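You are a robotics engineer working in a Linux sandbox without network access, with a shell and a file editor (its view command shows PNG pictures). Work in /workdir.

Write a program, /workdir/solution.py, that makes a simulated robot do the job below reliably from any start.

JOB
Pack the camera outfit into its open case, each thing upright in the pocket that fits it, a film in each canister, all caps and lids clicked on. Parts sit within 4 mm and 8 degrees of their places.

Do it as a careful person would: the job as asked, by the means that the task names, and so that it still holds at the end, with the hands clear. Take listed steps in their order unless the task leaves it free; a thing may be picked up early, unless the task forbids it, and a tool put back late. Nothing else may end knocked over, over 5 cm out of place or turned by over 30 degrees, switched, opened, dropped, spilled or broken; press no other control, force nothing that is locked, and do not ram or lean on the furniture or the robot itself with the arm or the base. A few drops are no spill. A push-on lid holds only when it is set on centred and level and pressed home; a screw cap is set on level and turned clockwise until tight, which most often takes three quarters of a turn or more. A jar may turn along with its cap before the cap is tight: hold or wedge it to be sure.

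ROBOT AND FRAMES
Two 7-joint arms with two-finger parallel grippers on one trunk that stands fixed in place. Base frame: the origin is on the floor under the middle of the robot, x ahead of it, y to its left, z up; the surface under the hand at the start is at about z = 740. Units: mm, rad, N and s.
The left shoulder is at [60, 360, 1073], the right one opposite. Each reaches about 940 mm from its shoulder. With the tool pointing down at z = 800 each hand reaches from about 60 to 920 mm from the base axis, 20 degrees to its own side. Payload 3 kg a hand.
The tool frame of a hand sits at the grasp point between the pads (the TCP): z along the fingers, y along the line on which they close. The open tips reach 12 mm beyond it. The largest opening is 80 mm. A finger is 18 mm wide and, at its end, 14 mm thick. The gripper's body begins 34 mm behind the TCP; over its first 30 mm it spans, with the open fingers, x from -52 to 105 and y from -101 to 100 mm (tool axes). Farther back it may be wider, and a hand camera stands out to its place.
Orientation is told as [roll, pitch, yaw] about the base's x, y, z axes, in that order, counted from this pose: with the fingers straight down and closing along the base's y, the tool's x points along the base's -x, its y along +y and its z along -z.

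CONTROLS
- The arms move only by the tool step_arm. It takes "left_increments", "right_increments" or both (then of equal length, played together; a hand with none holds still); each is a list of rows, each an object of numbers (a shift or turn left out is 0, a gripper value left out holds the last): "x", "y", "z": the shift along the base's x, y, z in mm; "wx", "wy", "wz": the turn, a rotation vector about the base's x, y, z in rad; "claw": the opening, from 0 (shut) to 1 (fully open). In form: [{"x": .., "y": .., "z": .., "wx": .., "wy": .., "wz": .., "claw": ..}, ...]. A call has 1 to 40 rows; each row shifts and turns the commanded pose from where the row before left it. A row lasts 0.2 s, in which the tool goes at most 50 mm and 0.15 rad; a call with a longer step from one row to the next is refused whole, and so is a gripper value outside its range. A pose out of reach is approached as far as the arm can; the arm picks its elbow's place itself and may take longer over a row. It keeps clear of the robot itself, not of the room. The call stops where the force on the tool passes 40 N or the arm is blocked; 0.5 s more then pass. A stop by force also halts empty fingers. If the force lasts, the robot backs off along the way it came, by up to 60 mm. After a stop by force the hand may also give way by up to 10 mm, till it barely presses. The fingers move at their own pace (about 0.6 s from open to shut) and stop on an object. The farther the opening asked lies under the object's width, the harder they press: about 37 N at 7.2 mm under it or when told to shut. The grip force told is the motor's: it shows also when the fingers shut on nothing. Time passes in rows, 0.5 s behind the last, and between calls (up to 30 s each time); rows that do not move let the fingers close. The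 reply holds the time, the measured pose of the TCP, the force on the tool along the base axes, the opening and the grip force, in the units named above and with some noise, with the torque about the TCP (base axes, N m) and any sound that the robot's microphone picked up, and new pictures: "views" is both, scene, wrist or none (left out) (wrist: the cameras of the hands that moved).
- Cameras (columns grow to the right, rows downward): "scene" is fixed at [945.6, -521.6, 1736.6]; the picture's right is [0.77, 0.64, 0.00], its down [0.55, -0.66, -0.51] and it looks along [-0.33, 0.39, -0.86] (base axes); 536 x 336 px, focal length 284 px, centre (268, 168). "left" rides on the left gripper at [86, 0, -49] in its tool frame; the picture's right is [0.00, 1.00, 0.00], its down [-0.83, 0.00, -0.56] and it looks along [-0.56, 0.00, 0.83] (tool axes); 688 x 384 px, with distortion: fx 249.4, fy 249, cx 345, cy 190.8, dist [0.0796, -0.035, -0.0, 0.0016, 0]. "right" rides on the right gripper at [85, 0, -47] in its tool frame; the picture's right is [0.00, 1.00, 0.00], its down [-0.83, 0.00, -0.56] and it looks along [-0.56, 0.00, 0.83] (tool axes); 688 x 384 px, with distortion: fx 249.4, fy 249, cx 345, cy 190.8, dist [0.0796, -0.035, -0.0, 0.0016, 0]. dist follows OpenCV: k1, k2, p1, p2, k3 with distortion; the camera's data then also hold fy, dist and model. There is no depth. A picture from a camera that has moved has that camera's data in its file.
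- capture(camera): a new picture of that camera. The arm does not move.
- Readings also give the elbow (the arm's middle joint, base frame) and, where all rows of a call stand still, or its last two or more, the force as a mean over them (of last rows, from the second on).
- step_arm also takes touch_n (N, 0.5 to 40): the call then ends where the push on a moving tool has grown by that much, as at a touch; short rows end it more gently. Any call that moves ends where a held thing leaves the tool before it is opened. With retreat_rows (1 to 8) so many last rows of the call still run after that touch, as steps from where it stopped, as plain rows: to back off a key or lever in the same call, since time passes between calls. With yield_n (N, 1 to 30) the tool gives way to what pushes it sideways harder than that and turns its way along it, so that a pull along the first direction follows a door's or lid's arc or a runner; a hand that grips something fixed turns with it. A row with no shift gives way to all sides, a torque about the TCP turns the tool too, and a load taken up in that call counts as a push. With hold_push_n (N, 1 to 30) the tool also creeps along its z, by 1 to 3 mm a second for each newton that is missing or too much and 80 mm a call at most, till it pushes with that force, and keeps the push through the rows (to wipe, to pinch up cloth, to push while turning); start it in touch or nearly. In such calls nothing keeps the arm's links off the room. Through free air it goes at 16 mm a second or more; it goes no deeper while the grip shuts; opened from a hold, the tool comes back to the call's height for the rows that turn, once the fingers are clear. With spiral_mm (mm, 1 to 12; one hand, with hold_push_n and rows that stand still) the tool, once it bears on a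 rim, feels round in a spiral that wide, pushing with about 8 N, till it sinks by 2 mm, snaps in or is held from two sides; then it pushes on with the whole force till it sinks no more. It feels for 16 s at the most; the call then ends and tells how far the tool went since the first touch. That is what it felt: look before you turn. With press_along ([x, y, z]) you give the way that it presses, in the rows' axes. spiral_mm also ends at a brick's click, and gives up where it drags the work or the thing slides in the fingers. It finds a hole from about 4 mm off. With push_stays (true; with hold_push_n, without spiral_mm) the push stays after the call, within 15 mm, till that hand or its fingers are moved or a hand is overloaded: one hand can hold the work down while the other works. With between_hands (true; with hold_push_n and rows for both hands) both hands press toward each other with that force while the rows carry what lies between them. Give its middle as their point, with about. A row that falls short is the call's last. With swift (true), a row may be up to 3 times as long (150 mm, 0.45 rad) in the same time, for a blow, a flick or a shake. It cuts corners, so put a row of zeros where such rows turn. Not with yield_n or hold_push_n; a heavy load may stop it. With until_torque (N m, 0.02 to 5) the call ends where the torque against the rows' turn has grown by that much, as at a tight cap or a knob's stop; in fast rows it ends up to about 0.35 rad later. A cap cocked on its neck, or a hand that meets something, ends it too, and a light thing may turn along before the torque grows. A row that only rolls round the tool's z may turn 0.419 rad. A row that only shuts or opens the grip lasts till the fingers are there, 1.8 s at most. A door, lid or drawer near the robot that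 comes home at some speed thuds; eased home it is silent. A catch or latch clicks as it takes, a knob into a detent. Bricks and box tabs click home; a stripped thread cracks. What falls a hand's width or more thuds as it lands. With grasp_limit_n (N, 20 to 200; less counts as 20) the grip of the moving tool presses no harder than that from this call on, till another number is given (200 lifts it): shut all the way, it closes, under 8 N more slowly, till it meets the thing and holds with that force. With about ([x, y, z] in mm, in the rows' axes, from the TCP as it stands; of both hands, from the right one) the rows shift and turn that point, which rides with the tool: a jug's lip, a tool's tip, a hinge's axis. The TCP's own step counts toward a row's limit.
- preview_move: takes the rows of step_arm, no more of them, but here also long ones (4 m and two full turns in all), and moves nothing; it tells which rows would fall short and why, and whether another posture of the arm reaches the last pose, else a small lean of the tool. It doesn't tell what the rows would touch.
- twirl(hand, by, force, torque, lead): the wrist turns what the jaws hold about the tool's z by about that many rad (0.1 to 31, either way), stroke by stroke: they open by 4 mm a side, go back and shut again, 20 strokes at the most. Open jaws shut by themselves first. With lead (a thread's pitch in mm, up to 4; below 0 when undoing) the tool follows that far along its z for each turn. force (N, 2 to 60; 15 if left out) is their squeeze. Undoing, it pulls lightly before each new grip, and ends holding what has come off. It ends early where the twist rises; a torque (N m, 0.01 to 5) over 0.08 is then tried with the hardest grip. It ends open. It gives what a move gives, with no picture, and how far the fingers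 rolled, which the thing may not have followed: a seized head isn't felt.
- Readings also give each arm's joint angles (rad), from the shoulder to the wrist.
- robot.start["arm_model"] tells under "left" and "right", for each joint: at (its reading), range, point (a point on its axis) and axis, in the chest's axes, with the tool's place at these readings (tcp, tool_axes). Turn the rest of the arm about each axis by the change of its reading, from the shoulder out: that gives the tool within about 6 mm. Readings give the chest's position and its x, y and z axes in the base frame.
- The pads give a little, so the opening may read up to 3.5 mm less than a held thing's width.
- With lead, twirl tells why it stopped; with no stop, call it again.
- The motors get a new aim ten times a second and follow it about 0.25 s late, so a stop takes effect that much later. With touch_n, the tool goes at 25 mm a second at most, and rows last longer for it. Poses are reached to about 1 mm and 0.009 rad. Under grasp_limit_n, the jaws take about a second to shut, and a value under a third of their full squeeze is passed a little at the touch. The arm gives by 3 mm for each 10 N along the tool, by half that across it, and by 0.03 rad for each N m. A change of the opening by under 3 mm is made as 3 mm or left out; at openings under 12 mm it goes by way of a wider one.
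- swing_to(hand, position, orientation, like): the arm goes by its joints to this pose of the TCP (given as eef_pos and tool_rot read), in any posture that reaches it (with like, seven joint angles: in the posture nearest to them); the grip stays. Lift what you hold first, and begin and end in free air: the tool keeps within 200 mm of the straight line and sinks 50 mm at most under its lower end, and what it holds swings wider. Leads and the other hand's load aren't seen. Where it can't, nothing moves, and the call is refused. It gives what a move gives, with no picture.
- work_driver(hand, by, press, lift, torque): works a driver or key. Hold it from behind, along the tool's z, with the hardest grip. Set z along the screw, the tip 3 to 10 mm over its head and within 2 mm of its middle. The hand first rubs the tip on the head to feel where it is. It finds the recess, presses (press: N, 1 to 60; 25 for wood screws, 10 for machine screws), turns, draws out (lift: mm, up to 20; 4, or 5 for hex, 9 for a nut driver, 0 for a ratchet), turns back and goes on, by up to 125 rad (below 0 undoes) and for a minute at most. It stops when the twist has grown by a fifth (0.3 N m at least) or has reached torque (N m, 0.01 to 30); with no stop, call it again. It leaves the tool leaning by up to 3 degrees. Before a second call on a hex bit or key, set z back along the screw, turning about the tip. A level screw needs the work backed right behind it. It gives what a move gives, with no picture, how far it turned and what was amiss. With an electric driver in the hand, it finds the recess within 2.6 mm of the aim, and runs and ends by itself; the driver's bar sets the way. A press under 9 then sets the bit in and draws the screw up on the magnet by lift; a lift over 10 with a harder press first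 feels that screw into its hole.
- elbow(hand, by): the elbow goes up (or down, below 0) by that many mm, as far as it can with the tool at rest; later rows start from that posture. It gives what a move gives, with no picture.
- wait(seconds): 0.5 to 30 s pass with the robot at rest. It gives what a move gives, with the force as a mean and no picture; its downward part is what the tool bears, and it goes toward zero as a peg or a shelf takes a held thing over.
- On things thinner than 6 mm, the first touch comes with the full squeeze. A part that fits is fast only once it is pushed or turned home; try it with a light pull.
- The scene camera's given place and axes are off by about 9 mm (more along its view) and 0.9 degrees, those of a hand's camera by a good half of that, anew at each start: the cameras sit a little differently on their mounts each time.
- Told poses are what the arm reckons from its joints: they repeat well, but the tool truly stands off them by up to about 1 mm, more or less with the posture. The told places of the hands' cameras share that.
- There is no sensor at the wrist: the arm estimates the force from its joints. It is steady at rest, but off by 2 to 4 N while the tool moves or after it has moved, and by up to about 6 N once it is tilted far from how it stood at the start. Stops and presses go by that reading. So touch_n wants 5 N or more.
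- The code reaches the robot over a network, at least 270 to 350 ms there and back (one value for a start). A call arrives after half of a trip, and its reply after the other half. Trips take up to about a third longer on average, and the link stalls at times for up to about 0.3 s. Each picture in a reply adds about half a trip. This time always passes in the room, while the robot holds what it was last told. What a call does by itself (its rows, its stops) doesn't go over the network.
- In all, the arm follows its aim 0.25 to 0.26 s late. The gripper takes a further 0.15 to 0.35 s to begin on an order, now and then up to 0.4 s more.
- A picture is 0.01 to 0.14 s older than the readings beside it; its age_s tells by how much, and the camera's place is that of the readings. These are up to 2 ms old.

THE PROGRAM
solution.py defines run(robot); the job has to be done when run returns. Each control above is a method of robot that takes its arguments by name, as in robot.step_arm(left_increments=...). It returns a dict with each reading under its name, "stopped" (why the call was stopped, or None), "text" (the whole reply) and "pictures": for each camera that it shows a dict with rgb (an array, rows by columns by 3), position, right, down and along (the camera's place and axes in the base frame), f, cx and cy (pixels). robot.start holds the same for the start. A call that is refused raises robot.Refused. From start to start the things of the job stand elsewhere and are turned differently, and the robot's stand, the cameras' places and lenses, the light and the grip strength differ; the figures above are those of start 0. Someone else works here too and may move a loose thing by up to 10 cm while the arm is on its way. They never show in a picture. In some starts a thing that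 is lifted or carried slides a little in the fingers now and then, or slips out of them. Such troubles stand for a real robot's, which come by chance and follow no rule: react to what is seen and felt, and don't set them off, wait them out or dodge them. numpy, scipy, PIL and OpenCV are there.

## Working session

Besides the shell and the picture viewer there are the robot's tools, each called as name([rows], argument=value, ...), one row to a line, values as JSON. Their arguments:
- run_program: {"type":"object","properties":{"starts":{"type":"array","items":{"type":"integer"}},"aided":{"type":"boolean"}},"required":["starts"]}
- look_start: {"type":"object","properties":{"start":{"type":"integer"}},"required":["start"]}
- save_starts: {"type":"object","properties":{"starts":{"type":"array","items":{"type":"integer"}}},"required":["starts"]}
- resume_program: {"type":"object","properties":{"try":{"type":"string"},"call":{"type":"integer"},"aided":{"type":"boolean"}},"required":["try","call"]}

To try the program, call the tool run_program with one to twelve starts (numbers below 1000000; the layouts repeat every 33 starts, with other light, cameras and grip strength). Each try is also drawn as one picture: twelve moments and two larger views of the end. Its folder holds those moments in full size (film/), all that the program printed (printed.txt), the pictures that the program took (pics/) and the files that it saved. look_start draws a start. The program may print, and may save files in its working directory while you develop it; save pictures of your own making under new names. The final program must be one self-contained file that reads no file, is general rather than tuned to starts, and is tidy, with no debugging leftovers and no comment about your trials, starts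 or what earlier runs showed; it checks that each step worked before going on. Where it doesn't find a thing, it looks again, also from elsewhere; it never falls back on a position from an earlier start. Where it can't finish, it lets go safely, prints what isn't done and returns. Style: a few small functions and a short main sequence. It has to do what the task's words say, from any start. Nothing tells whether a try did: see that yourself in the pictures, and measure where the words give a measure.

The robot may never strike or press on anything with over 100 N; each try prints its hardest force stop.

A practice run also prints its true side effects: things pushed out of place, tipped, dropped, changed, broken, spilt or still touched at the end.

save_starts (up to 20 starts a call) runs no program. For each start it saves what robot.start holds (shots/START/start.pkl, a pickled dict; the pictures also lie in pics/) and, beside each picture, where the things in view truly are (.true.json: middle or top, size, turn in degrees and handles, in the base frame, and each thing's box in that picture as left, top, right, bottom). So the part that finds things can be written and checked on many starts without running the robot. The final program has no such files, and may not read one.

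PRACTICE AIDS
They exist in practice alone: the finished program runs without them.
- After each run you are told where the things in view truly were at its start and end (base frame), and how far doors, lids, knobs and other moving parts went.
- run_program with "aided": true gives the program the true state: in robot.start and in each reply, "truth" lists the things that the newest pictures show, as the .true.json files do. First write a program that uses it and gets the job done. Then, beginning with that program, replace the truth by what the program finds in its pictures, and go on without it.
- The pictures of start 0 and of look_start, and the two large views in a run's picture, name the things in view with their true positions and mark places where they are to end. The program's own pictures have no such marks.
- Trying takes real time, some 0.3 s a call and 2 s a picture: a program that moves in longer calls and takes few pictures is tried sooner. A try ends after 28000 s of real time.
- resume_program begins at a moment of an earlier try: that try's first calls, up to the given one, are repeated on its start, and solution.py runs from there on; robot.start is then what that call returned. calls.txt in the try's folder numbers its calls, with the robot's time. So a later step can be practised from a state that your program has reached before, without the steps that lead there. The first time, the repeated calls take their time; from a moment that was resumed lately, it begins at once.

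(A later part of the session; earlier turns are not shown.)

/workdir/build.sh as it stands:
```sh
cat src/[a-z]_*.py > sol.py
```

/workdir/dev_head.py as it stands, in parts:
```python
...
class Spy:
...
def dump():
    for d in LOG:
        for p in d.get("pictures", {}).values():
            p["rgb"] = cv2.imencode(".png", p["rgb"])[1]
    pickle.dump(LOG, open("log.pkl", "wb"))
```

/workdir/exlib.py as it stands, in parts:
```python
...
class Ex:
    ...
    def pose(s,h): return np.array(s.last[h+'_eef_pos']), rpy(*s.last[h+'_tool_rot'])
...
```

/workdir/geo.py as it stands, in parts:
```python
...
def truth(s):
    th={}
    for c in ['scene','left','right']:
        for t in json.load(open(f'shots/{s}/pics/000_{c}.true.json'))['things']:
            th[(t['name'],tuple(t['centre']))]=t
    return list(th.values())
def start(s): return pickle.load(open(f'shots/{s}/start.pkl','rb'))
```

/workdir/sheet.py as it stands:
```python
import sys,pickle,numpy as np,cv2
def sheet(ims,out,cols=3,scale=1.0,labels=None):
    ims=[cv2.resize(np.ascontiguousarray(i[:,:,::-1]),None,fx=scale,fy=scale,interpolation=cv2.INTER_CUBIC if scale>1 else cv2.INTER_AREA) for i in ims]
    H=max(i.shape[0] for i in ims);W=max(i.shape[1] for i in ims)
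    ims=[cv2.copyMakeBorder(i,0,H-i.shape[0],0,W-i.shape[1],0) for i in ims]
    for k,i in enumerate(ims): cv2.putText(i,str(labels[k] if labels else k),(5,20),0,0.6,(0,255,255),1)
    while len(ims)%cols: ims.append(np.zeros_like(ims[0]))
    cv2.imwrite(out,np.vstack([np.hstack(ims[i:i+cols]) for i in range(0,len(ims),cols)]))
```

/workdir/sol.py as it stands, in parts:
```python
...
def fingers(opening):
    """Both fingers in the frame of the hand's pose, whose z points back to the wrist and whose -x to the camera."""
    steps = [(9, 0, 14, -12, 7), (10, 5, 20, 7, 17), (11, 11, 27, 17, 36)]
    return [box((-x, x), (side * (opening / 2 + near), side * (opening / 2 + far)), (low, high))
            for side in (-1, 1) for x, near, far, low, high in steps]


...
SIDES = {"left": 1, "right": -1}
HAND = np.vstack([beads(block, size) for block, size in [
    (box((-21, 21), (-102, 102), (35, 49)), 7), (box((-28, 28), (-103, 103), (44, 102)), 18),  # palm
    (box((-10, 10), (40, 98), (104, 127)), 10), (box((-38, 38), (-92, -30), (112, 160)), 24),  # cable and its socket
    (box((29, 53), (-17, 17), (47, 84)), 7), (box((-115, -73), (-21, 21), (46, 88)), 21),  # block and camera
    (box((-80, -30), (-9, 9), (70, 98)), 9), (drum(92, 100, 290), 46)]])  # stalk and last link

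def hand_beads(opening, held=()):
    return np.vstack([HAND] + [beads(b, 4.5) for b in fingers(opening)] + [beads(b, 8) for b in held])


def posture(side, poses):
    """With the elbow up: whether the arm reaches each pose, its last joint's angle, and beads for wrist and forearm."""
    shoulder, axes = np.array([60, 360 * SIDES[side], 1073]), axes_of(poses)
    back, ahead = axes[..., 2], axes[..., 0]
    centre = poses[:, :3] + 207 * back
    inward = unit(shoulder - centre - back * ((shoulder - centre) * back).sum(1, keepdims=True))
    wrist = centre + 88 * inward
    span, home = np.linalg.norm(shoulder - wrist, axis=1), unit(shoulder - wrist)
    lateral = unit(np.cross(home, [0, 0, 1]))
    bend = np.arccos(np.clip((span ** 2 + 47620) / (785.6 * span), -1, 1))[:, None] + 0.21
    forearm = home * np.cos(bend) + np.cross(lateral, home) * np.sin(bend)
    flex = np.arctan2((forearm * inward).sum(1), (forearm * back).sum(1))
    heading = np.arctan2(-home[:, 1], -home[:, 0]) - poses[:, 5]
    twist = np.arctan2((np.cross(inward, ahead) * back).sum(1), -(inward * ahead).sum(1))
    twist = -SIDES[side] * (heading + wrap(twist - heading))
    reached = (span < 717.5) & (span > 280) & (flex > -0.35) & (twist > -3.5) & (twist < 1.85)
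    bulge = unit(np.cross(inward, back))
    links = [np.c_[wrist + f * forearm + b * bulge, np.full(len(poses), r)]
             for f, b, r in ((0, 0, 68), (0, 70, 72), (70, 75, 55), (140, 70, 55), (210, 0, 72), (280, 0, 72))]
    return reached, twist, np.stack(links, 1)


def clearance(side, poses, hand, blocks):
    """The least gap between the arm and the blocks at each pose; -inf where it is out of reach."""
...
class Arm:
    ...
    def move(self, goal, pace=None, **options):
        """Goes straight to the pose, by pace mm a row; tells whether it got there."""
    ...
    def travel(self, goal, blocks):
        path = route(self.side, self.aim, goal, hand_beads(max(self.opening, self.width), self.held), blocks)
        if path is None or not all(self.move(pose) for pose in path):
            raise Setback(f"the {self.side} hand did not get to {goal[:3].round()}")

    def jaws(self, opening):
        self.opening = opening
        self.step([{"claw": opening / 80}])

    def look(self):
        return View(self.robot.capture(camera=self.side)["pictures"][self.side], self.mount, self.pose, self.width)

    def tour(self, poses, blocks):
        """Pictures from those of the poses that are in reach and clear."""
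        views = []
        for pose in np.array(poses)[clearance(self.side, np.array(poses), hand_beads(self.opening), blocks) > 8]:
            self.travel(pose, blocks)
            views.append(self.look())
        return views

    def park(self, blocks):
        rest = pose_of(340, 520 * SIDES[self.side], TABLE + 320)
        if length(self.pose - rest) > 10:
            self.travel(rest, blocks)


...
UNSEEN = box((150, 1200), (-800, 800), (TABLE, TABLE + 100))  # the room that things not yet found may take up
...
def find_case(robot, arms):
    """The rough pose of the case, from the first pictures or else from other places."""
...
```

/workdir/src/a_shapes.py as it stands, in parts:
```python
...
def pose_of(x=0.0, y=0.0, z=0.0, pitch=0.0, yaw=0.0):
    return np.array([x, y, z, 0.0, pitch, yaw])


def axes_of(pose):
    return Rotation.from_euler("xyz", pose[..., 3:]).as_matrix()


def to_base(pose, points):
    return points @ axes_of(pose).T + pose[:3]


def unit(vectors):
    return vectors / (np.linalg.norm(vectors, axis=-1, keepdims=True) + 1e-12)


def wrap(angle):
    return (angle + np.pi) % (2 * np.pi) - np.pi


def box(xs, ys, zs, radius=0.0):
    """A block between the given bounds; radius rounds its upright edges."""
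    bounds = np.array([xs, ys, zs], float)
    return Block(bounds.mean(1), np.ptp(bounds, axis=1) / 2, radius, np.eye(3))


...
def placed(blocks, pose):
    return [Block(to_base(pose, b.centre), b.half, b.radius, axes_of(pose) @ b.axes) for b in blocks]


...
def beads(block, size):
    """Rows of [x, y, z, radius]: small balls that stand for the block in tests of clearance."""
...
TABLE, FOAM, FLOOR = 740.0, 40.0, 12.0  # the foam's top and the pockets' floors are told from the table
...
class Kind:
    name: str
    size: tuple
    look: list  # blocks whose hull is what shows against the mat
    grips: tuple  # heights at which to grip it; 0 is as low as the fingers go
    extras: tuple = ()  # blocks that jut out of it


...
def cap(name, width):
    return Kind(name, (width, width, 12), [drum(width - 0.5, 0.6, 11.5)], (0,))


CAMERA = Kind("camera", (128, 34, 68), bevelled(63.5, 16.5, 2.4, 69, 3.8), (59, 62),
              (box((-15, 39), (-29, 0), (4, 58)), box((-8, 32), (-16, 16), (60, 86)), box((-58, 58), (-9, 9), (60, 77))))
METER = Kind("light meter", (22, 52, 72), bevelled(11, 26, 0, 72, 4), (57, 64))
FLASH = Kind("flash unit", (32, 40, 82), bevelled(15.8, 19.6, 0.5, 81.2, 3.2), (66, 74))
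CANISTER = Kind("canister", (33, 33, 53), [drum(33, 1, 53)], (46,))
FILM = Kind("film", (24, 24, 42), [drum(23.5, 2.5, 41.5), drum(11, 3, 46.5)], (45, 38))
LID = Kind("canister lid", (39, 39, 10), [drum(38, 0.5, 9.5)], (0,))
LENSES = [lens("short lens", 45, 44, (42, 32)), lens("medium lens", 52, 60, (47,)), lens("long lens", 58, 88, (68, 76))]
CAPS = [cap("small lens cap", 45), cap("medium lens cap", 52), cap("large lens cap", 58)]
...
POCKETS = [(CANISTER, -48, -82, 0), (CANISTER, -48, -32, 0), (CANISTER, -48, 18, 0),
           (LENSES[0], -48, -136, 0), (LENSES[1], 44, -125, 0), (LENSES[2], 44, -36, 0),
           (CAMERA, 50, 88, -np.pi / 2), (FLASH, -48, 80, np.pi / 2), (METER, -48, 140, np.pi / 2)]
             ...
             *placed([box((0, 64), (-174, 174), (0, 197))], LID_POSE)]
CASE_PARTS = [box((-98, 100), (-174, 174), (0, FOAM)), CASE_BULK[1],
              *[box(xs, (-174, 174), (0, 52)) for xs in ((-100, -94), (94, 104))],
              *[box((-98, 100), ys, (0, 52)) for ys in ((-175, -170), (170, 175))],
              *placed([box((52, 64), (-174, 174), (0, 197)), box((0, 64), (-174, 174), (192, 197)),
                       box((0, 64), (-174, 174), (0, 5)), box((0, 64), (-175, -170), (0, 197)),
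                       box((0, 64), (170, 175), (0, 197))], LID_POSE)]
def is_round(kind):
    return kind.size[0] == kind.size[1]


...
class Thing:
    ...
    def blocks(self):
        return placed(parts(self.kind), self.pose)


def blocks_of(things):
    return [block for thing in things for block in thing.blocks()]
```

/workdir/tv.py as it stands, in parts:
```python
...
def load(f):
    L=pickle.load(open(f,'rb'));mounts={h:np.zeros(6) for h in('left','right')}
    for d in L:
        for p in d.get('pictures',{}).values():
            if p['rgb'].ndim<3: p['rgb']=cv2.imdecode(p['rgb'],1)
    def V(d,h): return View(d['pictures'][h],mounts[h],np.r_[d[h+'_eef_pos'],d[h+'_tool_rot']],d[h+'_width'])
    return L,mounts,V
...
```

```bash
cd /workdir; cat tv.py td.py geo.py; sed -n 1,60p kin.py; python -c "
import pickle;c=pickle.load(open('cases.pkl','rb'));print(type(c));print(c if len(str(c))<3000 else str(c)[:3000])"; ls runs shots/0 shots/0/pics; ls runs/011_start32
```

```text
import pickle,sys,time,glob
import sol
from sol import *
from sheet import sheet
np.set_printoptions(suppress=True,precision=2,linewidth=170)
def load(f):
    L=pickle.load(open(f,'rb'));mounts={h:np.zeros(6) for h in('left','right')}
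    for d in L:
        for p in d.get('pictures',{}).values():
            if p['rgb'].ndim<3: p['rgb']=cv2.imdecode(p['rgb'],1)
    def V(d,h): return View(d['pictures'][h],mounts[h],np.r_[d[h+'_eef_pos'],d[h+'_tool_rot']],d[h+'_width'])
    return L,mounts,V
if __name__=='__main__':
  for f in sys.argv[1:]:
    L,mounts,V=load(f+'/log.pkl');t=time.time()
    sv=[V(L[0],h) for h in mounts]+[View(L[0]['pictures']['scene'],np.zeros(6))]
    print(f,[spot_case([v],POCKETS) for v in sv],time.time()-t)
    for h in mounts:
        vs=[V(d,h) for d in L if d['tag']=='case' and d['hand']==h]
        print(spot_case(vs[:1],POCKETS))
from tc import *
NAMES={'film camera':'camera','film canister':'canister','film roll':'film'}
KINDS=[CAMERA,METER,FLASH,CANISTER,FILM,LID,*LENSES,*CAPS]
def truths(L):
    T={}
    for d in L:
        for t in d.get('truth',[]): T[(NAMES.get(t['name'],t['name']),tuple(t['centre']))]=t
    out=[]
    for (n,c),t in T.items():
        k=[k for k in KINDS if k.name==n][0];p=pose_of(c[0],c[1],740,yaw=np.radians(t['yaw']))
        if k is CAMERA: p[:3]=to_base(p,np.array([0,6.,0]))
        if not any(o.kind is k and np.linalg.norm(o.pose[:2]-p[:2])<3 for o in out): out.append(Thing(k,p))
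    return out
def views_of(L,V,cases): return [V(d,d['hand']).mask(placed(CASE_BULK,cases[d['hand']])) for d in L if d['tag'] in('case','survey')]
if __name__=='__main__':
  for f in sys.argv[1:]:
    L,mounts,V=load(f+'/log.pkl');print(f)
    cases=calibrate(L,mounts,V,False);t=time.time();vs=views_of(L,V,cases);T=truths(L)
    grid,marked,mat=footprints(vs,740);print(time.time()-t)
    G=list(guesses(vs,KINDS,grid,marked));print(time.time()-t,len(G))
    cv2.imwrite('view/b.png',np.uint8(marked*155+mat*100)[::-1,::-1].repeat(2,0).repeat(2,1))
    used=set()
    for t in T:
        g=sorted([g for g in G if np.linalg.norm(g[1].pose[:2]-t.pose[:2])<25],key=lambda g:-g[0]);used|={id(x) for x in g}
        print('%-16s'%t.kind.name,t.pose[:2].round(),'|',' | '.join('%s %.2f %s %s'%(x[1].kind.name,x[0],(x[1].pose-t.pose)[:2].round(1),'' if is_round(x[1].kind) else '%.1f'%np.degrees(wrap(2*(x[1].pose-t.pose)[5])/2)) for x in g[:2]))
    print('other',[(g[1].kind.name,round(g[0],2),g[1].pose[:2].round()) for g in G if id(g) not in used and g[0]>.4])
import numpy as np, cv2, pickle, json
def camR(p): return np.array([p['right'],p['down'],p['along']],float).T
def project(p,X,R=None,t=None):
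    R=camR(p) if R is None else R; t=np.array(p['position']) if t is None else t
    c=(np.asarray(X,float)-t)@R
    x=c[...,0]/c[...,2]; y=c[...,1]/c[...,2]
    if 'dist' in p:
        k1,k2,p1,p2,k3=p['dist']; r2=x*x+y*y; g=1+k1*r2+k2*r2*r2+k3*r2**3
        x,y=x*g+2*p1*x*y+p2*(r2+2*x*x), y*g+p1*(r2+2*y*y)+2*p2*x*y
    return np.stack([p['f']*x+p['cx'],p.get('fy',p['f'])*y+p['cy']],-1)
def rays(p,uv):
    K=np.array([[p['f'],0,p['cx']],[0,p.get('fy',p['f']),p['cy']],[0,0,1]])
    n=cv2.undistortPointsIter(np.asarray(uv,float).reshape(-1,1,2),K,np.array(p.get('dist',[0]*5),float),None,None,(3,50,1e-9)).reshape(-1,2)
    return np.c_[n,np.ones(len(n))]@camR(p).T
def onz(p,uv,z):
    d=rays(p,uv); t=np.array(p['position'])
    return t+d*((z-t[2])/d[:,2])[:,None]
def ortho(p,z,x0,x1,y0,y1,s=1.0):
    # picture rows: x decreasing (far side on top), cols: y decreasing
    xs=np.arange(x1,x0,-s); ys=np.arange(y1,y0,-s)
    X,Y=np.meshgrid(xs,ys,indexing='ij')
    P=np.stack([X,Y,np.full_like(X,z)],-1)
    uv=project(p,P).astype(np.float32)
    return cv2.remap(p['rgb'],uv[...,0],uv[...,1],cv2.INTER_CUBIC)
def truth(s):
    th={}
    for c in ['scene','left','right']:
        for t in json.load(open(f'shots/{s}/pics/000_{c}.true.json'))['things']:
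            th[(t['name'],tuple(t['centre']))]=t
    return list(th.values())
def start(s): return pickle.load(open(f'shots/{s}/start.pkl','rb'))
import numpy as np, pickle, glob
from scipy.spatial.transform import Rotation as Rot
def fk(m,q):
    P=np.array(m['point'])+[0,0,1073];A=np.array(m['axis']);A/=np.linalg.norm(A,axis=1)[:,None];t=np.array(m['tcp'])+[0,0,1073.];T=np.array(m['tool_axes']).T
    for i in range(7):
        R=Rot.from_rotvec(A[i]*(q[i]-m['at'][i])).as_matrix()
        P[i+1:]=(P[i+1:]-P[i])@R.T+P[i];A[i+1:]=A[i+1:]@R.T;t=R@(t-P[i])+P[i];T=R@T
    return P,A,t,T
if __name__=='__main__':
  np.set_printoptions(suppress=True,precision=2,linewidth=170)
  for f in ['runs/010_start20/log.pkl','runs/009_start0/log.pkl']:
    L=pickle.load(open(f,'rb'));M=L[0].get('arm_model') or pickle.load(open('shots/0/start.pkl','rb'))['arm_model']
    for d in L[1:]:
        h=d['hand'];q=d[h+'_joint angles'];P,A,t,T=fk(M[h],q);S=P[0];z=T[:,2]
        c=t-207*z;u=S-c;u-=z*(u@z);u/=np.linalg.norm(u);W=c+88*u
        ua=P[5]-P[6];ua-=z*(ua@z);ua/=np.linalg.norm(ua)
        delta=np.arctan2(np.cross(u,ua)@z,u@ua)
        q7=np.arctan2(np.cross(u,T[:,0])@z,u@T[:,0])
        n=np.cross([0,0,1],W-S);n/=np.linalg.norm(n)
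        print(h[0],np.round(t).astype(int),np.array(d[h+'_tool_rot'][1:]),'delta %.2f'%delta,'q7 %.2f pred %.2f'%(q[6],q7),'q6 %.2f'%q[5],'elb side %.0f'%((P[3]-S)@n),'dW %.0f'%np.linalg.norm(W-P[5]),'r %.0f'%np.linalg.norm(W-S),'a.n %.2f'%(A[5]@n))
<class 'dict'>
{0: (648, -15, 0), 1: (699, 138, 0), 2: (657, 81, 0), 3: (657, -18, 0), 4: (651, 80, 0), 5: (656, 82, 0), 6: (656, 27, -2), 7: (657, 81, 0), 8: (655, 79, 0), 9: (656, 84, 0), 10: (663, 85, -2), 11: (661, 133, 0), 12: (649, 37, 0), 13: (653, 79, 0), 14: (646, -18, 0), 15: (660, -20, 0), 16: (654, 82, -2), 17: (654, -14, 0), 18: (655, 90, 0), 19: (655, 135, 0), 20: (654, 34, 0), 21: (648, -114, 0), 22: (658, -16, 0), 23: (657, 128, 0), 24: (656, -20, 0), 25: (656, -11, 0), 26: (661, 86, 0), 27: (650, -119, 0), 28: (649, -115, 0), 29: (656, -18, 0), 30: (655, 90, 0), 31: (660, 84, 0), 32: (744, -18, 0)}
runs:
002_start1
004_start0
005_start0
006_start0
007_start0
008_start0
009_start0
010_start1
010_start15
010_start20
010_start7
011_start32
011_start33

shots/0:
pics
start.pkl

shots/0/pics:
000_left.json
000_left.png
000_left.true.json
000_right.json
000_right.png
000_right.true.json
000_scene.json
000_scene.png
000_scene.true.json
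calls.txt
film
film.png
log.pkl
pics
printed.txt
solution.py
trace.txt
```

View /workdir/start0/pics/000_scene.png

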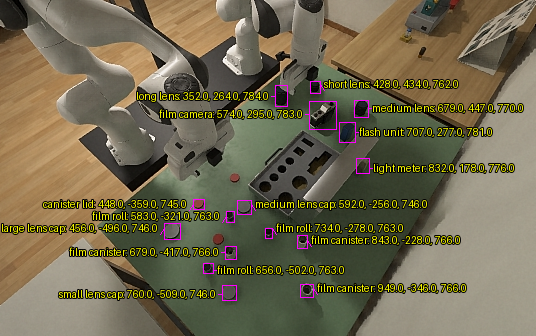

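```bash
cd /workdir; cat sheet.py; ls runs/005_start0/pics | head -50; ls runs/005_start0; python - <<'E'
import glob,cv2,numpy as np
fs=sorted(glob.glob('runs/005_start0/pics/*.png'))
fs=[f for f in fs if 'scene' not in f]
print(len(fs))
ims=[cv2.resize(cv2.imread(f),(344,192),interpolation=cv2.INTER_AREA) for f in fs][:30]
for i,im in enumerate(ims): cv2.putText(im,fs[i][-14:-4],(2,12),0,.45,(0,255,255),1)
while len(ims)%5: ims.append(ims[0]*0)
cv2.imwrite('view/a.png',np.vstack([np.hstack(ims[i:i+5]) for i in range(0,len(ims),5)]))
E
```

```text
import sys,pickle,numpy as np,cv2
def sheet(ims,out,cols=3,scale=1.0,labels=None):
    ims=[cv2.resize(np.ascontiguousarray(i[:,:,::-1]),None,fx=scale,fy=scale,interpolation=cv2.INTER_CUBIC if scale>1 else cv2.INTER_AREA) for i in ims]
    H=max(i.shape[0] for i in ims);W=max(i.shape[1] for i in ims)
    ims=[cv2.copyMakeBorder(i,0,H-i.shape[0],0,W-i.shape[1],0) for i in ims]
    for k,i in enumerate(ims): cv2.putText(i,str(labels[k] if labels else k),(5,20),0,0.6,(0,255,255),1)
    while len(ims)%cols: ims.append(np.zeros_like(ims[0]))
    cv2.imwrite(out,np.vstack([np.hstack(ims[i:i+cols]) for i in range(0,len(ims),cols)]))
000_left.json
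000_left.png
000_right.json
000_right.png
000_scene.json
000_scene.png
029_right.json
029_right.png
031_right.json
031_right.png
036_right.json
036_right.png
038_right.json
038_right.png
039_right.json
039_right.png
042_right.json
042_right.png
044_right.json
044_right.png
047_right.json
047_right.png
051_right.json
051_right.png
052_right.json
052_right.png
054_right.json
054_right.png
056_right.json
056_right.png
059_right.json
059_right.png
062_right.json
062_right.png
066_right.json
066_right.png
067_right.json
067_right.png
069_right.json
069_right.png
072_right.json
072_right.png
074_right.json
074_right.png
081_right.json
081_right.png
084_right.json
084_right.png
089_left.json
089_left.png
calls.txt
film
film.png
log.pkl
pics
printed.txt
solution.py
37
```

View /workdir/view/a.png

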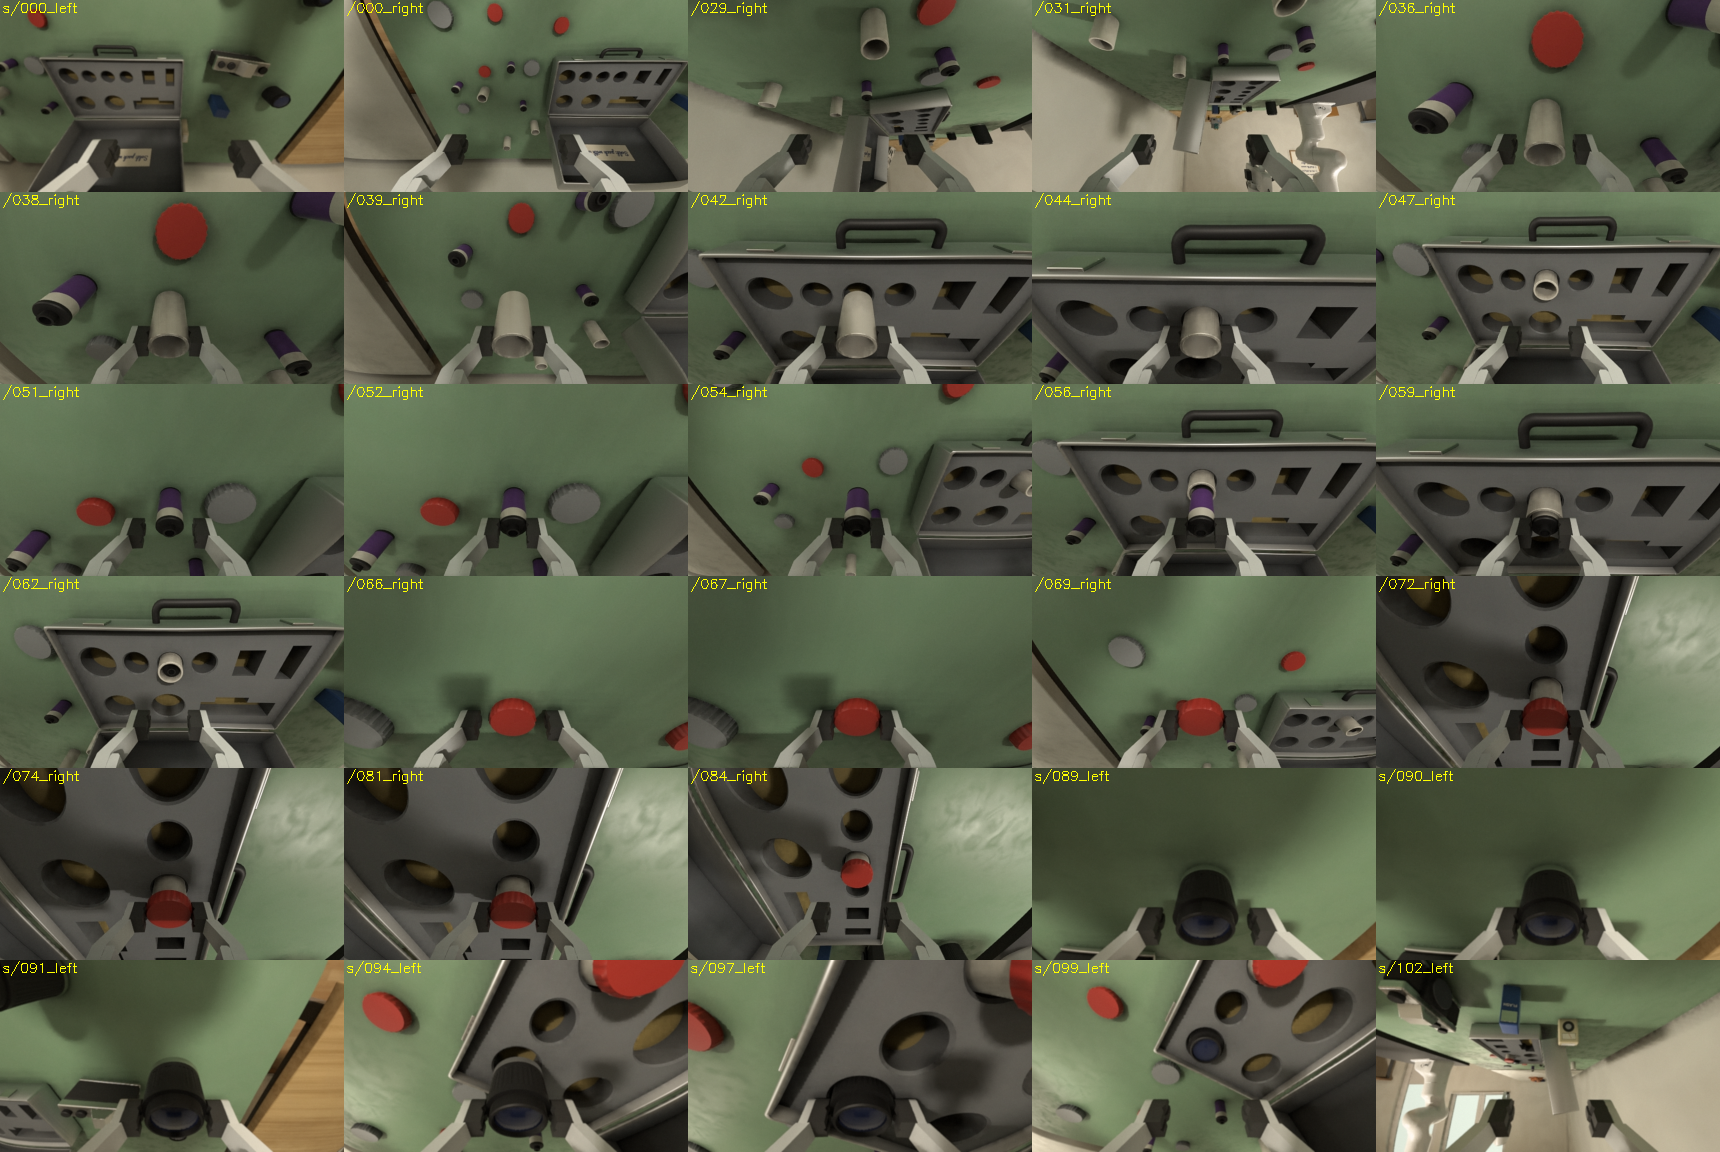

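```bash
cd /workdir; python - <<'E'
import re
p='src/a_shapes.py';s=open(p).read()
s=s.replace('''def unit(vectors):''','''def compose(outer, inner):
    """The pose that inner, given in the frame of outer, has; its yaw runs on beyond half a turn."""
    turn = Rotation.from_matrix(axes_of(outer) @ axes_of(inner)).as_euler("xyz")
    yaw = outer[5] + inner[5]
    return np.r_[to_base(outer, inner[:3]), turn[:2], yaw + wrap(turn[2] - yaw)]


def inverse(pose):
    turn = Rotation.from_matrix(axes_of(pose).T).as_euler("xyz")
    return np.r_[-pose[:3] @ axes_of(pose), turn[:2], wrap(turn[2] + pose[5]) - pose[5]]


def unit(vectors):''')
s=s.replace("grips: tuple  # heights at which to grip it; 0 is as low as the fingers go","grips: tuple  # how far above its foot the fingers may end")
s=s.replace("(59, 62),","(47, 50),").replace("(57, 64))","(45, 52))").replace("(66, 74))","(54, 62))").replace("(46,))","(34,))").replace("(45, 38))","(33,))")
s=s.replace("9.5)], (0,))","9.5)], (1.5,))").replace("11.5)], (0,))","11.5)], (1.5,))").replace("(42, 32)","(30,)").replace("(47,))","(35,))").replace("(68, 76)","(56, 64)")
s=s.replace("CASE_PARTS = [box((-98, 100), (-174, 174), (0, FOAM))","CASE_PARTS = [box((-98, 100), (-174, 174), (0, FOAM - 5))")
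open(p,'w').write(s)
p='src/d_plan.py';s=open(p).read()
s=s.replace('''def hand_beads(opening, held=()):
    return np.vstack([HAND] + [beads(b, 4.5) for b in fingers(opening)] + [beads(b, 8) for b in held])''','''def hand_beads(side, opening, held=()):
    """The left hand is the mirror image of the right one."""
    return np.vstack([HAND * [1, -SIDES[side], 1, 1]] + [beads(b, 4.5) for b in fingers(opening)] + [beads(b, 8) for b in held])''')
s=s.replace("bulge = unit(np.cross(inward, back))","bulge = unit(np.cross(back, inward)) * SIDES[side]")
open(p,'w').write(s)
p='src/e_arm.py';s=open(p).read()
s=s.replace("hand_beads(max","hand_beads(self.side, max").replace("hand_beads(self.opening)","hand_beads(self.side, self.opening)")
open(p,'w').write(s)
E
cat > src/dz_grips.py <<'E'
# ---------------------------------------------------------------- choosing grips

Grip = namedtuple("Grip", "side turn tilt offset height width")
Stance = namedtuple("Stance", "gap pose opening")
RISE, ROOMY, TIGHT = 40.0, 6.0, 2.0  # the straight way onto a thing or a seat; a gap that is ample, and the least one


def grips(kind, tilts):
    """The ways to hold such a thing, the most upright first. A slanting hand grips deeper."""
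    x, y, _ = kind.size
    faces = [(0, 0, x)] if is_round(kind) else [(0, -26, y), (np.pi, 26, y)] if kind is CAMERA else [(np.pi / 2, 0, x), (0, 0, y)]
    for tilt, tips, (turn, offset, width), side in itertools.product(tilts, kind.grips, faces, SIDES):
        height = max(tips - 12 * (tilt > 0.4), 1.5) + 12 * np.cos(tilt) + 9 * abs(np.sin(tilt))
        yield Grip(side, turn, tilt, offset + 6 * (tilt > 0.75 and tips > 2), height, width)


def stance(grip, thing, blocks, spares, skews=(0.0,)):
    """The roomiest pose of the hand that has this grip on the thing, with the opening for coming or going."""
    period = 0.2 if is_round(thing.kind) else 2 * np.pi if thing.kind is CAMERA else np.pi
    square = thing.pose[5] + grip.turn + period * np.arange(-int(11 / period), 11 / period)
    yaws, skew = np.add.outer(square, skews).ravel(), np.tile(np.abs(skews), len(square))
    poses = np.array([pose_of(grip.offset * np.cos(yaw), grip.offset * np.sin(yaw), grip.height, grip.tilt, yaw) for yaw in yaws])
    poses[:, :3] += thing.pose[:3]
    bother = np.abs(posture(grip.side, poses)[1] + 0.5) / 4 + 4 * skew
    best = Stance(-np.inf, None, None)
    for spare in spares:
        opening = min(grip.width + spare, 80)
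        gaps = np.full(len(poses), ROOMY)
        for rise in (0, RISE, RISE / 2):
            alive = gaps > TIGHT
            gaps[alive] = np.minimum(gaps[alive], clearance(grip.side, poses[alive] + pose_of(z=rise), hand_beads(grip.side, opening), blocks))
        choice = np.where(gaps > TIGHT, gaps - bother, -np.inf).argmax()
        if gaps[choice] > max(best.gap + 0.5, TIGHT):
            best = Stance(gaps[choice], poses[choice], opening)
    return best


E
sh build.sh; cat > tp.py <<'E'
from sol import *
import geo,pickle,time,sys
np.set_printoptions(suppress=True,precision=2,linewidth=170)
NAMES={'film camera':'camera','film canister':'canister','film roll':'film'}
KINDS=[CAMERA,METER,FLASH,CANISTER,FILM,LID,*LENSES,*CAPS]
CASES=pickle.load(open('cases.pkl','rb'))
def layout(s):
    out=[]
    for t in geo.truth(s):
        n=NAMES.get(t['name'],t['name']);k=[k for k in KINDS if k.name==n]
        if not k: continue
        k=k[0];c=t['centre'];p=pose_of(c[0],c[1],740,yaw=np.radians(t['yaw']))
        if k is CAMERA: p[:3]=to_base(p,np.array([0,6.,0]))
        if not any(o.kind is k and np.linalg.norm(o.pose[:2]-p[:2])<3 for o in out): out.append(Thing(k,p))
    cx,cy,_=CASES[s];cx={1:706,32:757}.get(s,656);cy=min((-115,-15,35,85,135),key=lambda v:abs(v-cy))
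    return pose_of(cx,cy,740),out
if __name__=='__main__':
  T=[box((100,1200),(-800,800),(700,735))]
  for s in map(int,sys.argv[1:]) if sys.argv[1:] else range(33):
    case,things=layout(s);t0=time.time();res=[]
    for t in things:
        ok=None
        for name,B in (('',placed(CASE_PARTS,case)+T+blocks_of(things)),('N',placed(CASE_PARTS,case)+T+t.blocks())):
          for g in grips(t.kind,(0,.15,-.15,.3,-.3,.45,.6,.7,.8)):
            st=stance(g,t,B,(16,9) if is_round(t.kind) else (16,9,32),(0,) if is_round(t.kind) else (0,.25,-.25,.5,-.5))
            if st.gap>TIGHT: ok=(g,st);break
          if ok: break
        if not ok: res.append('BLOCKED %s %s'%(t.kind.name,(t.pose-case)[:2].round()))
        elif name or ok[0].tilt>.35: res.append('%s%s:%.2f'%(name,t.kind.name,ok[0].tilt))
    print(s,len(things),'%.0fs'%(time.time()-t0),res,flush=True)
E
python tp.py
```

```text
Traceback (most recent call last):
  File "/workdir/tp.py", line 24, in <module>
    for g in grips(t.kind,(0,.15,-.15,.3,-.3,.45,.6,.7,.8)):
             ^^^^^
NameError: name 'grips' is not defined
```

```bash
cd /workdir; mv src/f_world.py src/g_world.py; mv src/e_arm.py src/f_arm.py; mv src/dz_grips.py src/e_grips.py; sh build.sh; python tp.py
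```

```text
0 16 2s ['BLOCKED light meter [176. 193.]', 'canister:0.70', 'canister:0.80']
1 16 1s ['long lens:0.80', 'canister lid:0.45']
2 16 1s ['flash unit:0.70', 'film:0.45', 'BLOCKED medium lens cap [ 241. -187.]']
3 16 2s ['BLOCKED light meter [201. 113.]', 'long lens:0.45', 'Ncanister:0.80']
4 16 1s []
5 16 1s ['BLOCKED flash unit [240. 125.]']
6 16 1s ['long lens:0.45', 'Nfilm:0.60', 'BLOCKED film [ 181. -170.]']
7 16 1s ['BLOCKED long lens [260. 126.]', 'film:0.45', 'BLOCKED film [ 221. -133.]']
8 16 0s []
9 16 1s ['Nshort lens:0.80', 'Ncanister:0.70']
10 16 1s ['canister:0.70', 'BLOCKED film [ 194. -153.]']
11 16 2s ['BLOCKED light meter [275. 241.]', 'BLOCKED long lens [219. 169.]']
12 16 1s ['long lens:0.80']
13 16 1s ['BLOCKED long lens [178. 204.]', 'BLOCKED film [ 226. -165.]']
14 16 2s ['BLOCKED flash unit [287. 235.]', 'BLOCKED large lens cap [ 174. -148.]']
15 16 2s ['BLOCKED light meter [236.  75.]', 'BLOCKED canister [ 296. -296.]', 'BLOCKED film [ 251. -111.]', 'BLOCKED film [ 222. -163.]']
16 16 2s ['BLOCKED camera [204. 253.]', 'BLOCKED canister [ 263. -236.]', 'BLOCKED film [ 167. -190.]']
17 16 1s ['BLOCKED short lens [278. 185.]']
18 16 1s []
19 16 1s ['long lens:0.80']
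20 16 1s ['BLOCKED canister [239. -81.]', 'small lens cap:0.80']
21 16 2s ['Nlight meter:0.80', 'BLOCKED small lens cap [ 185. -211.]']
22 16 1s ['BLOCKED medium lens [166. 203.]', 'BLOCKED canister [ 248. -199.]']
23 16 1s ['BLOCKED canister [ 167. -193.]']
24 16 1s ['canister:0.80', 'BLOCKED film [ 232. -174.]']
25 16 1s ['Nfilm:0.80', 'Nsmall lens cap:0.60']
26 16 2s ['BLOCKED flash unit [230. 191.]']
27 16 1s ['BLOCKED large lens cap [ 177. -205.]', 'BLOCKED canister lid [189. -87.]']
28 16 1s ['BLOCKED canister [ 266. -123.]', 'film:0.45']
29 16 1s ['BLOCKED film [ 277. -204.]', 'BLOCKED canister [ 300. -293.]']
30 16 1s ['BLOCKED long lens [260. 181.]']
31 16 1s ['BLOCKED film [ 235. -128.]']
32 16 1s ['BLOCKED long lens [174. 270.]']
```

```bash
cd /workdir; python - <<'E'
p='src/a_shapes.py';s=open(p).read()
s+='''def seats():
    """Where each thing ends, in the frame of the case and in the order of packing. A film is let go inside its canister."""
    for kind, x, y, yaw in POCKETS:
        stack = [(kind, 0)]
        if kind is CANISTER:
            stack += [(FILM, 24), (LID, 47)]
        if kind in LENSES:
            stack += [(CAPS[LENSES.index(kind)], kind.size[2] - 8)]
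        yield from (Thing(part, pose_of(x, y, FLOOR + z, yaw=yaw)) for part, z in stack)


'''
open(p,'w').write(s)
E
sh build.sh; cat > tq.py <<'E'
from tp import *
T=[box((100,1200),(-800,800),(700,735))]
for cx,cy in [(656,-115),(656,-15),(656,135),(706,135),(757,-15)]:
    case=pose_of(cx,cy,740);done=[];print(cx,cy)
    for seat in seats():
        B=T+placed(CASE_PARTS+blocks_of(done),case);goal=Thing(seat.kind,compose(case,seat.pose));r={}
        for g in grips(seat.kind,(0,.15,-.15,.3,-.3)):
            st=stance(g,goal,B,(9,))
            if st.gap>TIGHT: r.setdefault(g.side,[]).append('%.2f/%.0f/%.1f/%.1f'%(g.tilt,g.height,st.pose[5],st.gap))
        if seat.kind is not FILM and (seat.kind not in (CANISTER,LID) or seat.pose[1]>0): print('  %-16s'%seat.kind.name,{k:(len(v),v[:2]) for k,v in r.items()})
        done.append(seat)
E
python tq.py
```

```text
656 -115
  canister         {'left': (5, ['0.00/46/-1.2/6.0', '0.15/47/-1.2/6.0']), 'right': (5, ['0.00/46/1.0/6.0', '0.15/47/1.0/6.0'])}
  canister lid     {'left': (5, ['0.00/14/-1.2/6.0', '0.15/15/-1.2/6.0']), 'right': (5, ['0.00/14/1.0/6.0', '0.15/15/1.0/6.0'])}
  short lens       {'right': (5, ['0.00/42/1.0/6.0', '0.15/43/2.0/6.0']), 'left': (4, ['0.15/43/-4.2/6.0', '-0.15/43/-1.2/6.0'])}
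  small lens cap   {'right': (5, ['0.00/14/1.0/4.5', '0.15/15/1.0/4.5']), 'left': (4, ['0.15/15/-4.2/4.5', '-0.15/15/-1.4/4.5'])}
  medium lens      {'right': (5, ['0.00/47/-0.8/6.0', '0.15/48/2.0/6.0'])}
  medium lens cap  {'right': (5, ['0.00/14/0.6/4.5', '0.15/15/0.2/4.5'])}
  long lens        {'right': (10, ['0.00/68/0.8/6.0', '0.00/76/0.8/6.0']), 'left': (8, ['0.15/69/-2.8/6.0', '0.15/77/-2.8/6.0'])}
  large lens cap   {'right': (5, ['0.00/14/0.8/4.5', '0.15/15/0.4/4.5']), 'left': (4, ['0.15/15/-3.8/4.5', '-0.15/15/-1.0/4.5'])}
  camera           {}
  flash unit       {'left': (20, ['0.00/66/0.0/6.0', '0.00/66/-1.6/6.0']), 'right': (20, ['0.00/66/0.0/6.0', '0.00/66/1.6/6.0'])}
  light meter      {'left': (15, ['0.00/57/-1.6/6.0', '0.00/64/0.0/2.4']), 'right': (15, ['0.00/57/1.6/6.0', '0.00/64/0.0/2.4'])}
656 -15
  canister         {'left': (5, ['0.00/46/-1.0/6.0', '0.15/47/-1.2/6.0']), 'right': (5, ['0.00/46/1.0/6.0', '0.15/47/1.2/6.0'])}
  canister lid     {'left': (5, ['0.00/14/-1.0/6.0', '0.15/15/-1.2/6.0']), 'right': (5, ['0.00/14/1.0/6.0', '0.15/15/1.2/6.0'])}
  short lens       {'left': (5, ['0.00/42/-1.0/6.0', '0.15/43/-1.0/6.0']), 'right': (5, ['0.00/42/1.0/6.0', '0.15/43/2.0/6.0'])}
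  small lens cap   {'left': (5, ['0.00/14/-1.2/4.5', '0.15/15/-1.2/4.5']), 'right': (5, ['0.00/14/1.0/4.5', '0.15/15/1.0/4.5'])}
  medium lens      {'right': (5, ['0.00/47/-0.8/6.0', '0.15/48/2.0/6.0']), 'left': (4, ['0.15/48/-2.6/4.5', '-0.15/48/-1.2/6.0'])}
  medium lens cap  {'right': (5, ['0.00/14/0.6/4.5', '0.15/15/0.2/4.5']), 'left': (4, ['0.15/15/-2.6/4.5', '-0.15/15/-1.2/4.5'])}
  long lens        {'left': (10, ['0.00/68/-0.8/6.0', '0.00/76/-0.8/6.0']), 'right': (10, ['0.00/68/0.8/6.0', '0.00/76/0.8/6.0'])}
  large lens cap   {'left': (5, ['0.00/14/-0.8/4.5', '0.15/15/-0.4/4.5']), 'right': (5, ['0.00/14/0.8/4.5', '0.15/15/0.4/4.5'])}
  camera           {'left': (1, ['0.30/61/1.6/3.6'])}
  flash unit       {'left': (20, ['0.00/66/0.0/6.0', '0.00/66/-1.6/6.0']), 'right': (20, ['0.00/66/0.0/6.0', '0.00/66/1.6/6.0'])}
  light meter      {'left': (15, ['0.00/57/-1.6/6.0', '0.00/64/0.0/2.4']), 'right': (15, ['0.00/57/1.6/6.0', '0.00/64/0.0/2.4'])}
656 135
  canister         {'left': (5, ['0.00/46/-0.8/6.0', '0.15/47/-1.0/6.0']), 'right': (5, ['0.00/46/1.2/6.0', '0.15/47/1.2/6.0'])}
  canister lid     {'left': (5, ['0.00/14/-0.8/6.0', '0.15/15/-0.8/6.0']), 'right': (5, ['0.00/14/1.2/6.0', '0.15/15/1.2/6.0'])}
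  short lens       {'left': (5, ['0.00/42/-1.0/6.0', '0.15/43/-1.0/6.0']), 'right': (5, ['0.00/42/1.0/6.0', '0.15/43/2.0/6.0'])}
  small lens cap   {'left': (5, ['0.00/14/-1.0/4.5', '0.15/15/-1.2/4.5']), 'right': (5, ['0.00/14/1.0/4.5', '0.15/15/1.2/4.5'])}
  medium lens      {'left': (5, ['0.00/47/-0.8/6.0', '0.15/48/-2.6/4.5']), 'right': (5, ['0.00/47/-0.8/6.0', '0.15/48/2.0/6.0'])}
  medium lens cap  {'left': (5, ['0.00/14/-0.8/4.5', '0.15/15/-0.4/4.5']), 'right': (5, ['0.00/14/0.6/4.5', '0.15/15/0.2/4.5'])}
  long lens        {'left': (10, ['0.00/68/-0.8/6.0', '0.00/76/-0.8/6.0']), 'right': (10, ['0.00/68/0.8/6.0', '0.00/76/0.8/6.0'])}
  large lens cap   {'left': (5, ['0.00/14/-0.8/4.5', '0.15/15/-0.4/4.5']), 'right': (5, ['0.00/14/0.8/4.5', '0.15/15/2.2/4.5'])}
  camera           {'left': (5, ['0.00/59/1.6/3.6', '0.15/60/1.6/3.7'])}
  flash unit       {'left': (20, ['0.00/66/0.0/6.0', '0.00/66/-1.6/6.0']), 'right': (16, ['0.00/66/0.0/6.0', '0.00/66/1.6/6.0'])}
  light meter      {'left': (15, ['0.00/57/-1.6/6.0', '0.00/64/0.0/2.4']), 'right': (4, ['0.30/66/3.1/2.1', '-0.30/59/1.6/6.0'])}
706 135
  canister         {'left': (5, ['0.00/46/-0.8/6.0', '0.15/47/-1.0/6.0']), 'right': (5, ['0.00/46/1.2/6.0', '0.15/47/2.0/6.0'])}
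  canister lid     {'left': (5, ['0.00/14/-0.8/6.0', '0.15/15/-0.8/6.0']), 'right': (5, ['0.00/14/1.2/6.0', '0.15/15/1.8/6.0'])}
  short lens       {'left': (5, ['0.00/42/-1.0/6.0', '0.15/43/-1.0/6.0']), 'right': (5, ['0.00/42/1.0/6.0', '0.15/43/2.0/6.0'])}
  small lens cap   {'left': (5, ['0.00/14/-1.0/4.5', '0.15/15/-1.0/4.5']), 'right': (5, ['0.00/14/1.0/4.5', '0.15/15/1.0/4.5'])}
  medium lens      {'left': (5, ['0.00/47/-0.8/6.0', '0.15/48/1.4/5.5']), 'right': (5, ['0.00/47/-0.8/6.0', '0.15/48/2.0/6.0'])}
  medium lens cap  {'left': (5, ['0.00/14/-0.8/4.5', '0.15/15/-0.2/4.5']), 'right': (5, ['0.00/14/0.6/4.5', '0.15/15/2.0/4.5'])}
  long lens        {'left': (10, ['0.00/68/-0.8/6.0', '0.00/76/-0.8/6.0']), 'right': (8, ['0.15/69/3.2/6.0', '0.15/77/3.2/6.0'])}
  large lens cap   {'left': (5, ['0.00/14/-0.8/4.5', '0.15/15/-0.4/4.5']), 'right': (4, ['0.15/15/3.8/4.5', '-0.15/15/1.0/4.5'])}
  camera           {'left': (5, ['0.00/59/1.6/3.6', '0.15/60/1.6/3.7'])}
  flash unit       {'left': (20, ['0.00/66/0.0/6.0', '0.00/66/-1.6/6.0']), 'right': (6, ['0.30/68/3.1/6.0', '0.30/76/3.1/6.0'])}
  light meter      {'left': (15, ['0.00/57/-1.6/6.0', '0.00/64/0.0/2.4'])}
757 -15
  canister         {'left': (5, ['0.00/46/-1.0/6.0', '0.15/47/-1.0/6.0']), 'right': (5, ['0.00/46/1.0/6.0', '0.15/47/1.0/6.0'])}
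  canister lid     {'left': (5, ['0.00/14/-1.0/6.0', '0.15/15/-1.0/6.0']), 'right': (5, ['0.00/14/1.0/6.0', '0.15/15/1.0/6.0'])}
  short lens       {'right': (5, ['0.00/42/1.0/6.0', '0.15/43/2.0/6.0']), 'left': (2, ['-0.15/43/-1.2/6.0', '-0.30/44/-1.2/6.0'])}
  small lens cap   {'right': (5, ['0.00/14/1.0/4.5', '0.15/15/1.0/4.5']), 'left': (4, ['0.15/15/-4.0/2.6', '-0.15/15/-1.2/4.5'])}
  medium lens      {'right': (5, ['0.00/47/-0.8/6.0', '0.15/48/2.0/6.0'])}
  medium lens cap  {'right': (5, ['0.00/14/0.6/4.5', '0.15/15/0.0/4.5'])}
  long lens        {'right': (10, ['0.00/68/0.8/6.0', '0.00/76/0.8/6.0']), 'left': (4, ['0.30/70/-3.0/6.0', '0.30/78/-3.0/6.0'])}
  large lens cap   {'right': (5, ['0.00/14/0.8/4.5', '0.15/15/2.2/4.5']), 'left': (2, ['0.30/16/-3.6/4.6', '-0.30/16/-1.0/4.6'])}
  camera           {'left': (2, ['0.30/61/1.6/3.6', '0.30/64/1.6/3.6'])}
  flash unit       {'left': (20, ['0.00/66/0.0/6.0', '0.00/66/-1.6/6.0']), 'right': (18, ['0.00/66/0.0/6.0', '0.00/66/1.6/6.0'])}
  light meter      {'left': (15, ['0.00/57/-1.6/6.0', '0.00/64/0.0/2.4']), 'right': (8, ['0.15/65/3.1/2.4', '-0.15/58/1.6/6.0'])}
```

```bash
cd /workdir; cat > dev_x.py <<'E'
def run(robot):
    robot = Spy(robot)
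    try:
        arms = {s: Arm(robot, s) for s in SIDES}
        case = find_case(robot, list(arms.values()))
        blocks = placed(CASE_PARTS, case) + [UNSEEN]
        arms["right"].park(blocks)
        a = arms["left"]
        for p in ((640, -1, 900), (740, 99, 900)):
            a.move(pose_of(560, p[1], 1000)); a.move(pose_of(560, p[1], 1000, yaw=1.2))
            if p[0] > 700: break
            a.move(pose_of(600, p[1], 900, yaw=1.2))
            for yaw in (1.4, 1.57, 1.7, 1.9):
                ok = a.move(pose_of(600, p[1], 900, yaw=yaw)); print(ok, a.pose.round(2), a.reply["left_joint angles"], a.reply["left_elbow"], posture("left", a.pose[None])[1])
            a.move(pose_of(600, p[1], 900, yaw=1.57))
            a.jaws(40)
            for q in ((600, 25, 850), (700, 25, 850), (706, -1, 850), (706, -1, 820)):
                ok = a.move(pose_of(*q, yaw=1.57), pace=10); print(ok, a.pose.round(2), a.reply["left_joint angles"], a.reply["left_elbow"], posture("left", a.pose[None])[1])
            a.move(pose_of(706, -1, 850, yaw=1.57)); a.move(pose_of(600, -1, 850, yaw=1.57)); a.move(pose_of(560, 0, 1000, yaw=1.57)); a.jaws(80)
        cam = [t for t in robot.start["truth"] if "camera" in t["name"]][0]; print(cam)
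        c = cam["centre"]
        for k in range(4):
            yaw = wrap(np.radians(cam["yaw"]) + k * np.pi / 2 + 1.3) - 1.3
            a.travel(pose_of(c[0] + 30 * np.cos(yaw) * 0, c[1], 880, yaw=yaw), blocks); a.look()
    except Exception:
        print(traceback.format_exc()[-600:])
    dump()
E
cat sol.py dev_head.py dev_x.py > solution.py
```

```text
(no output)
```

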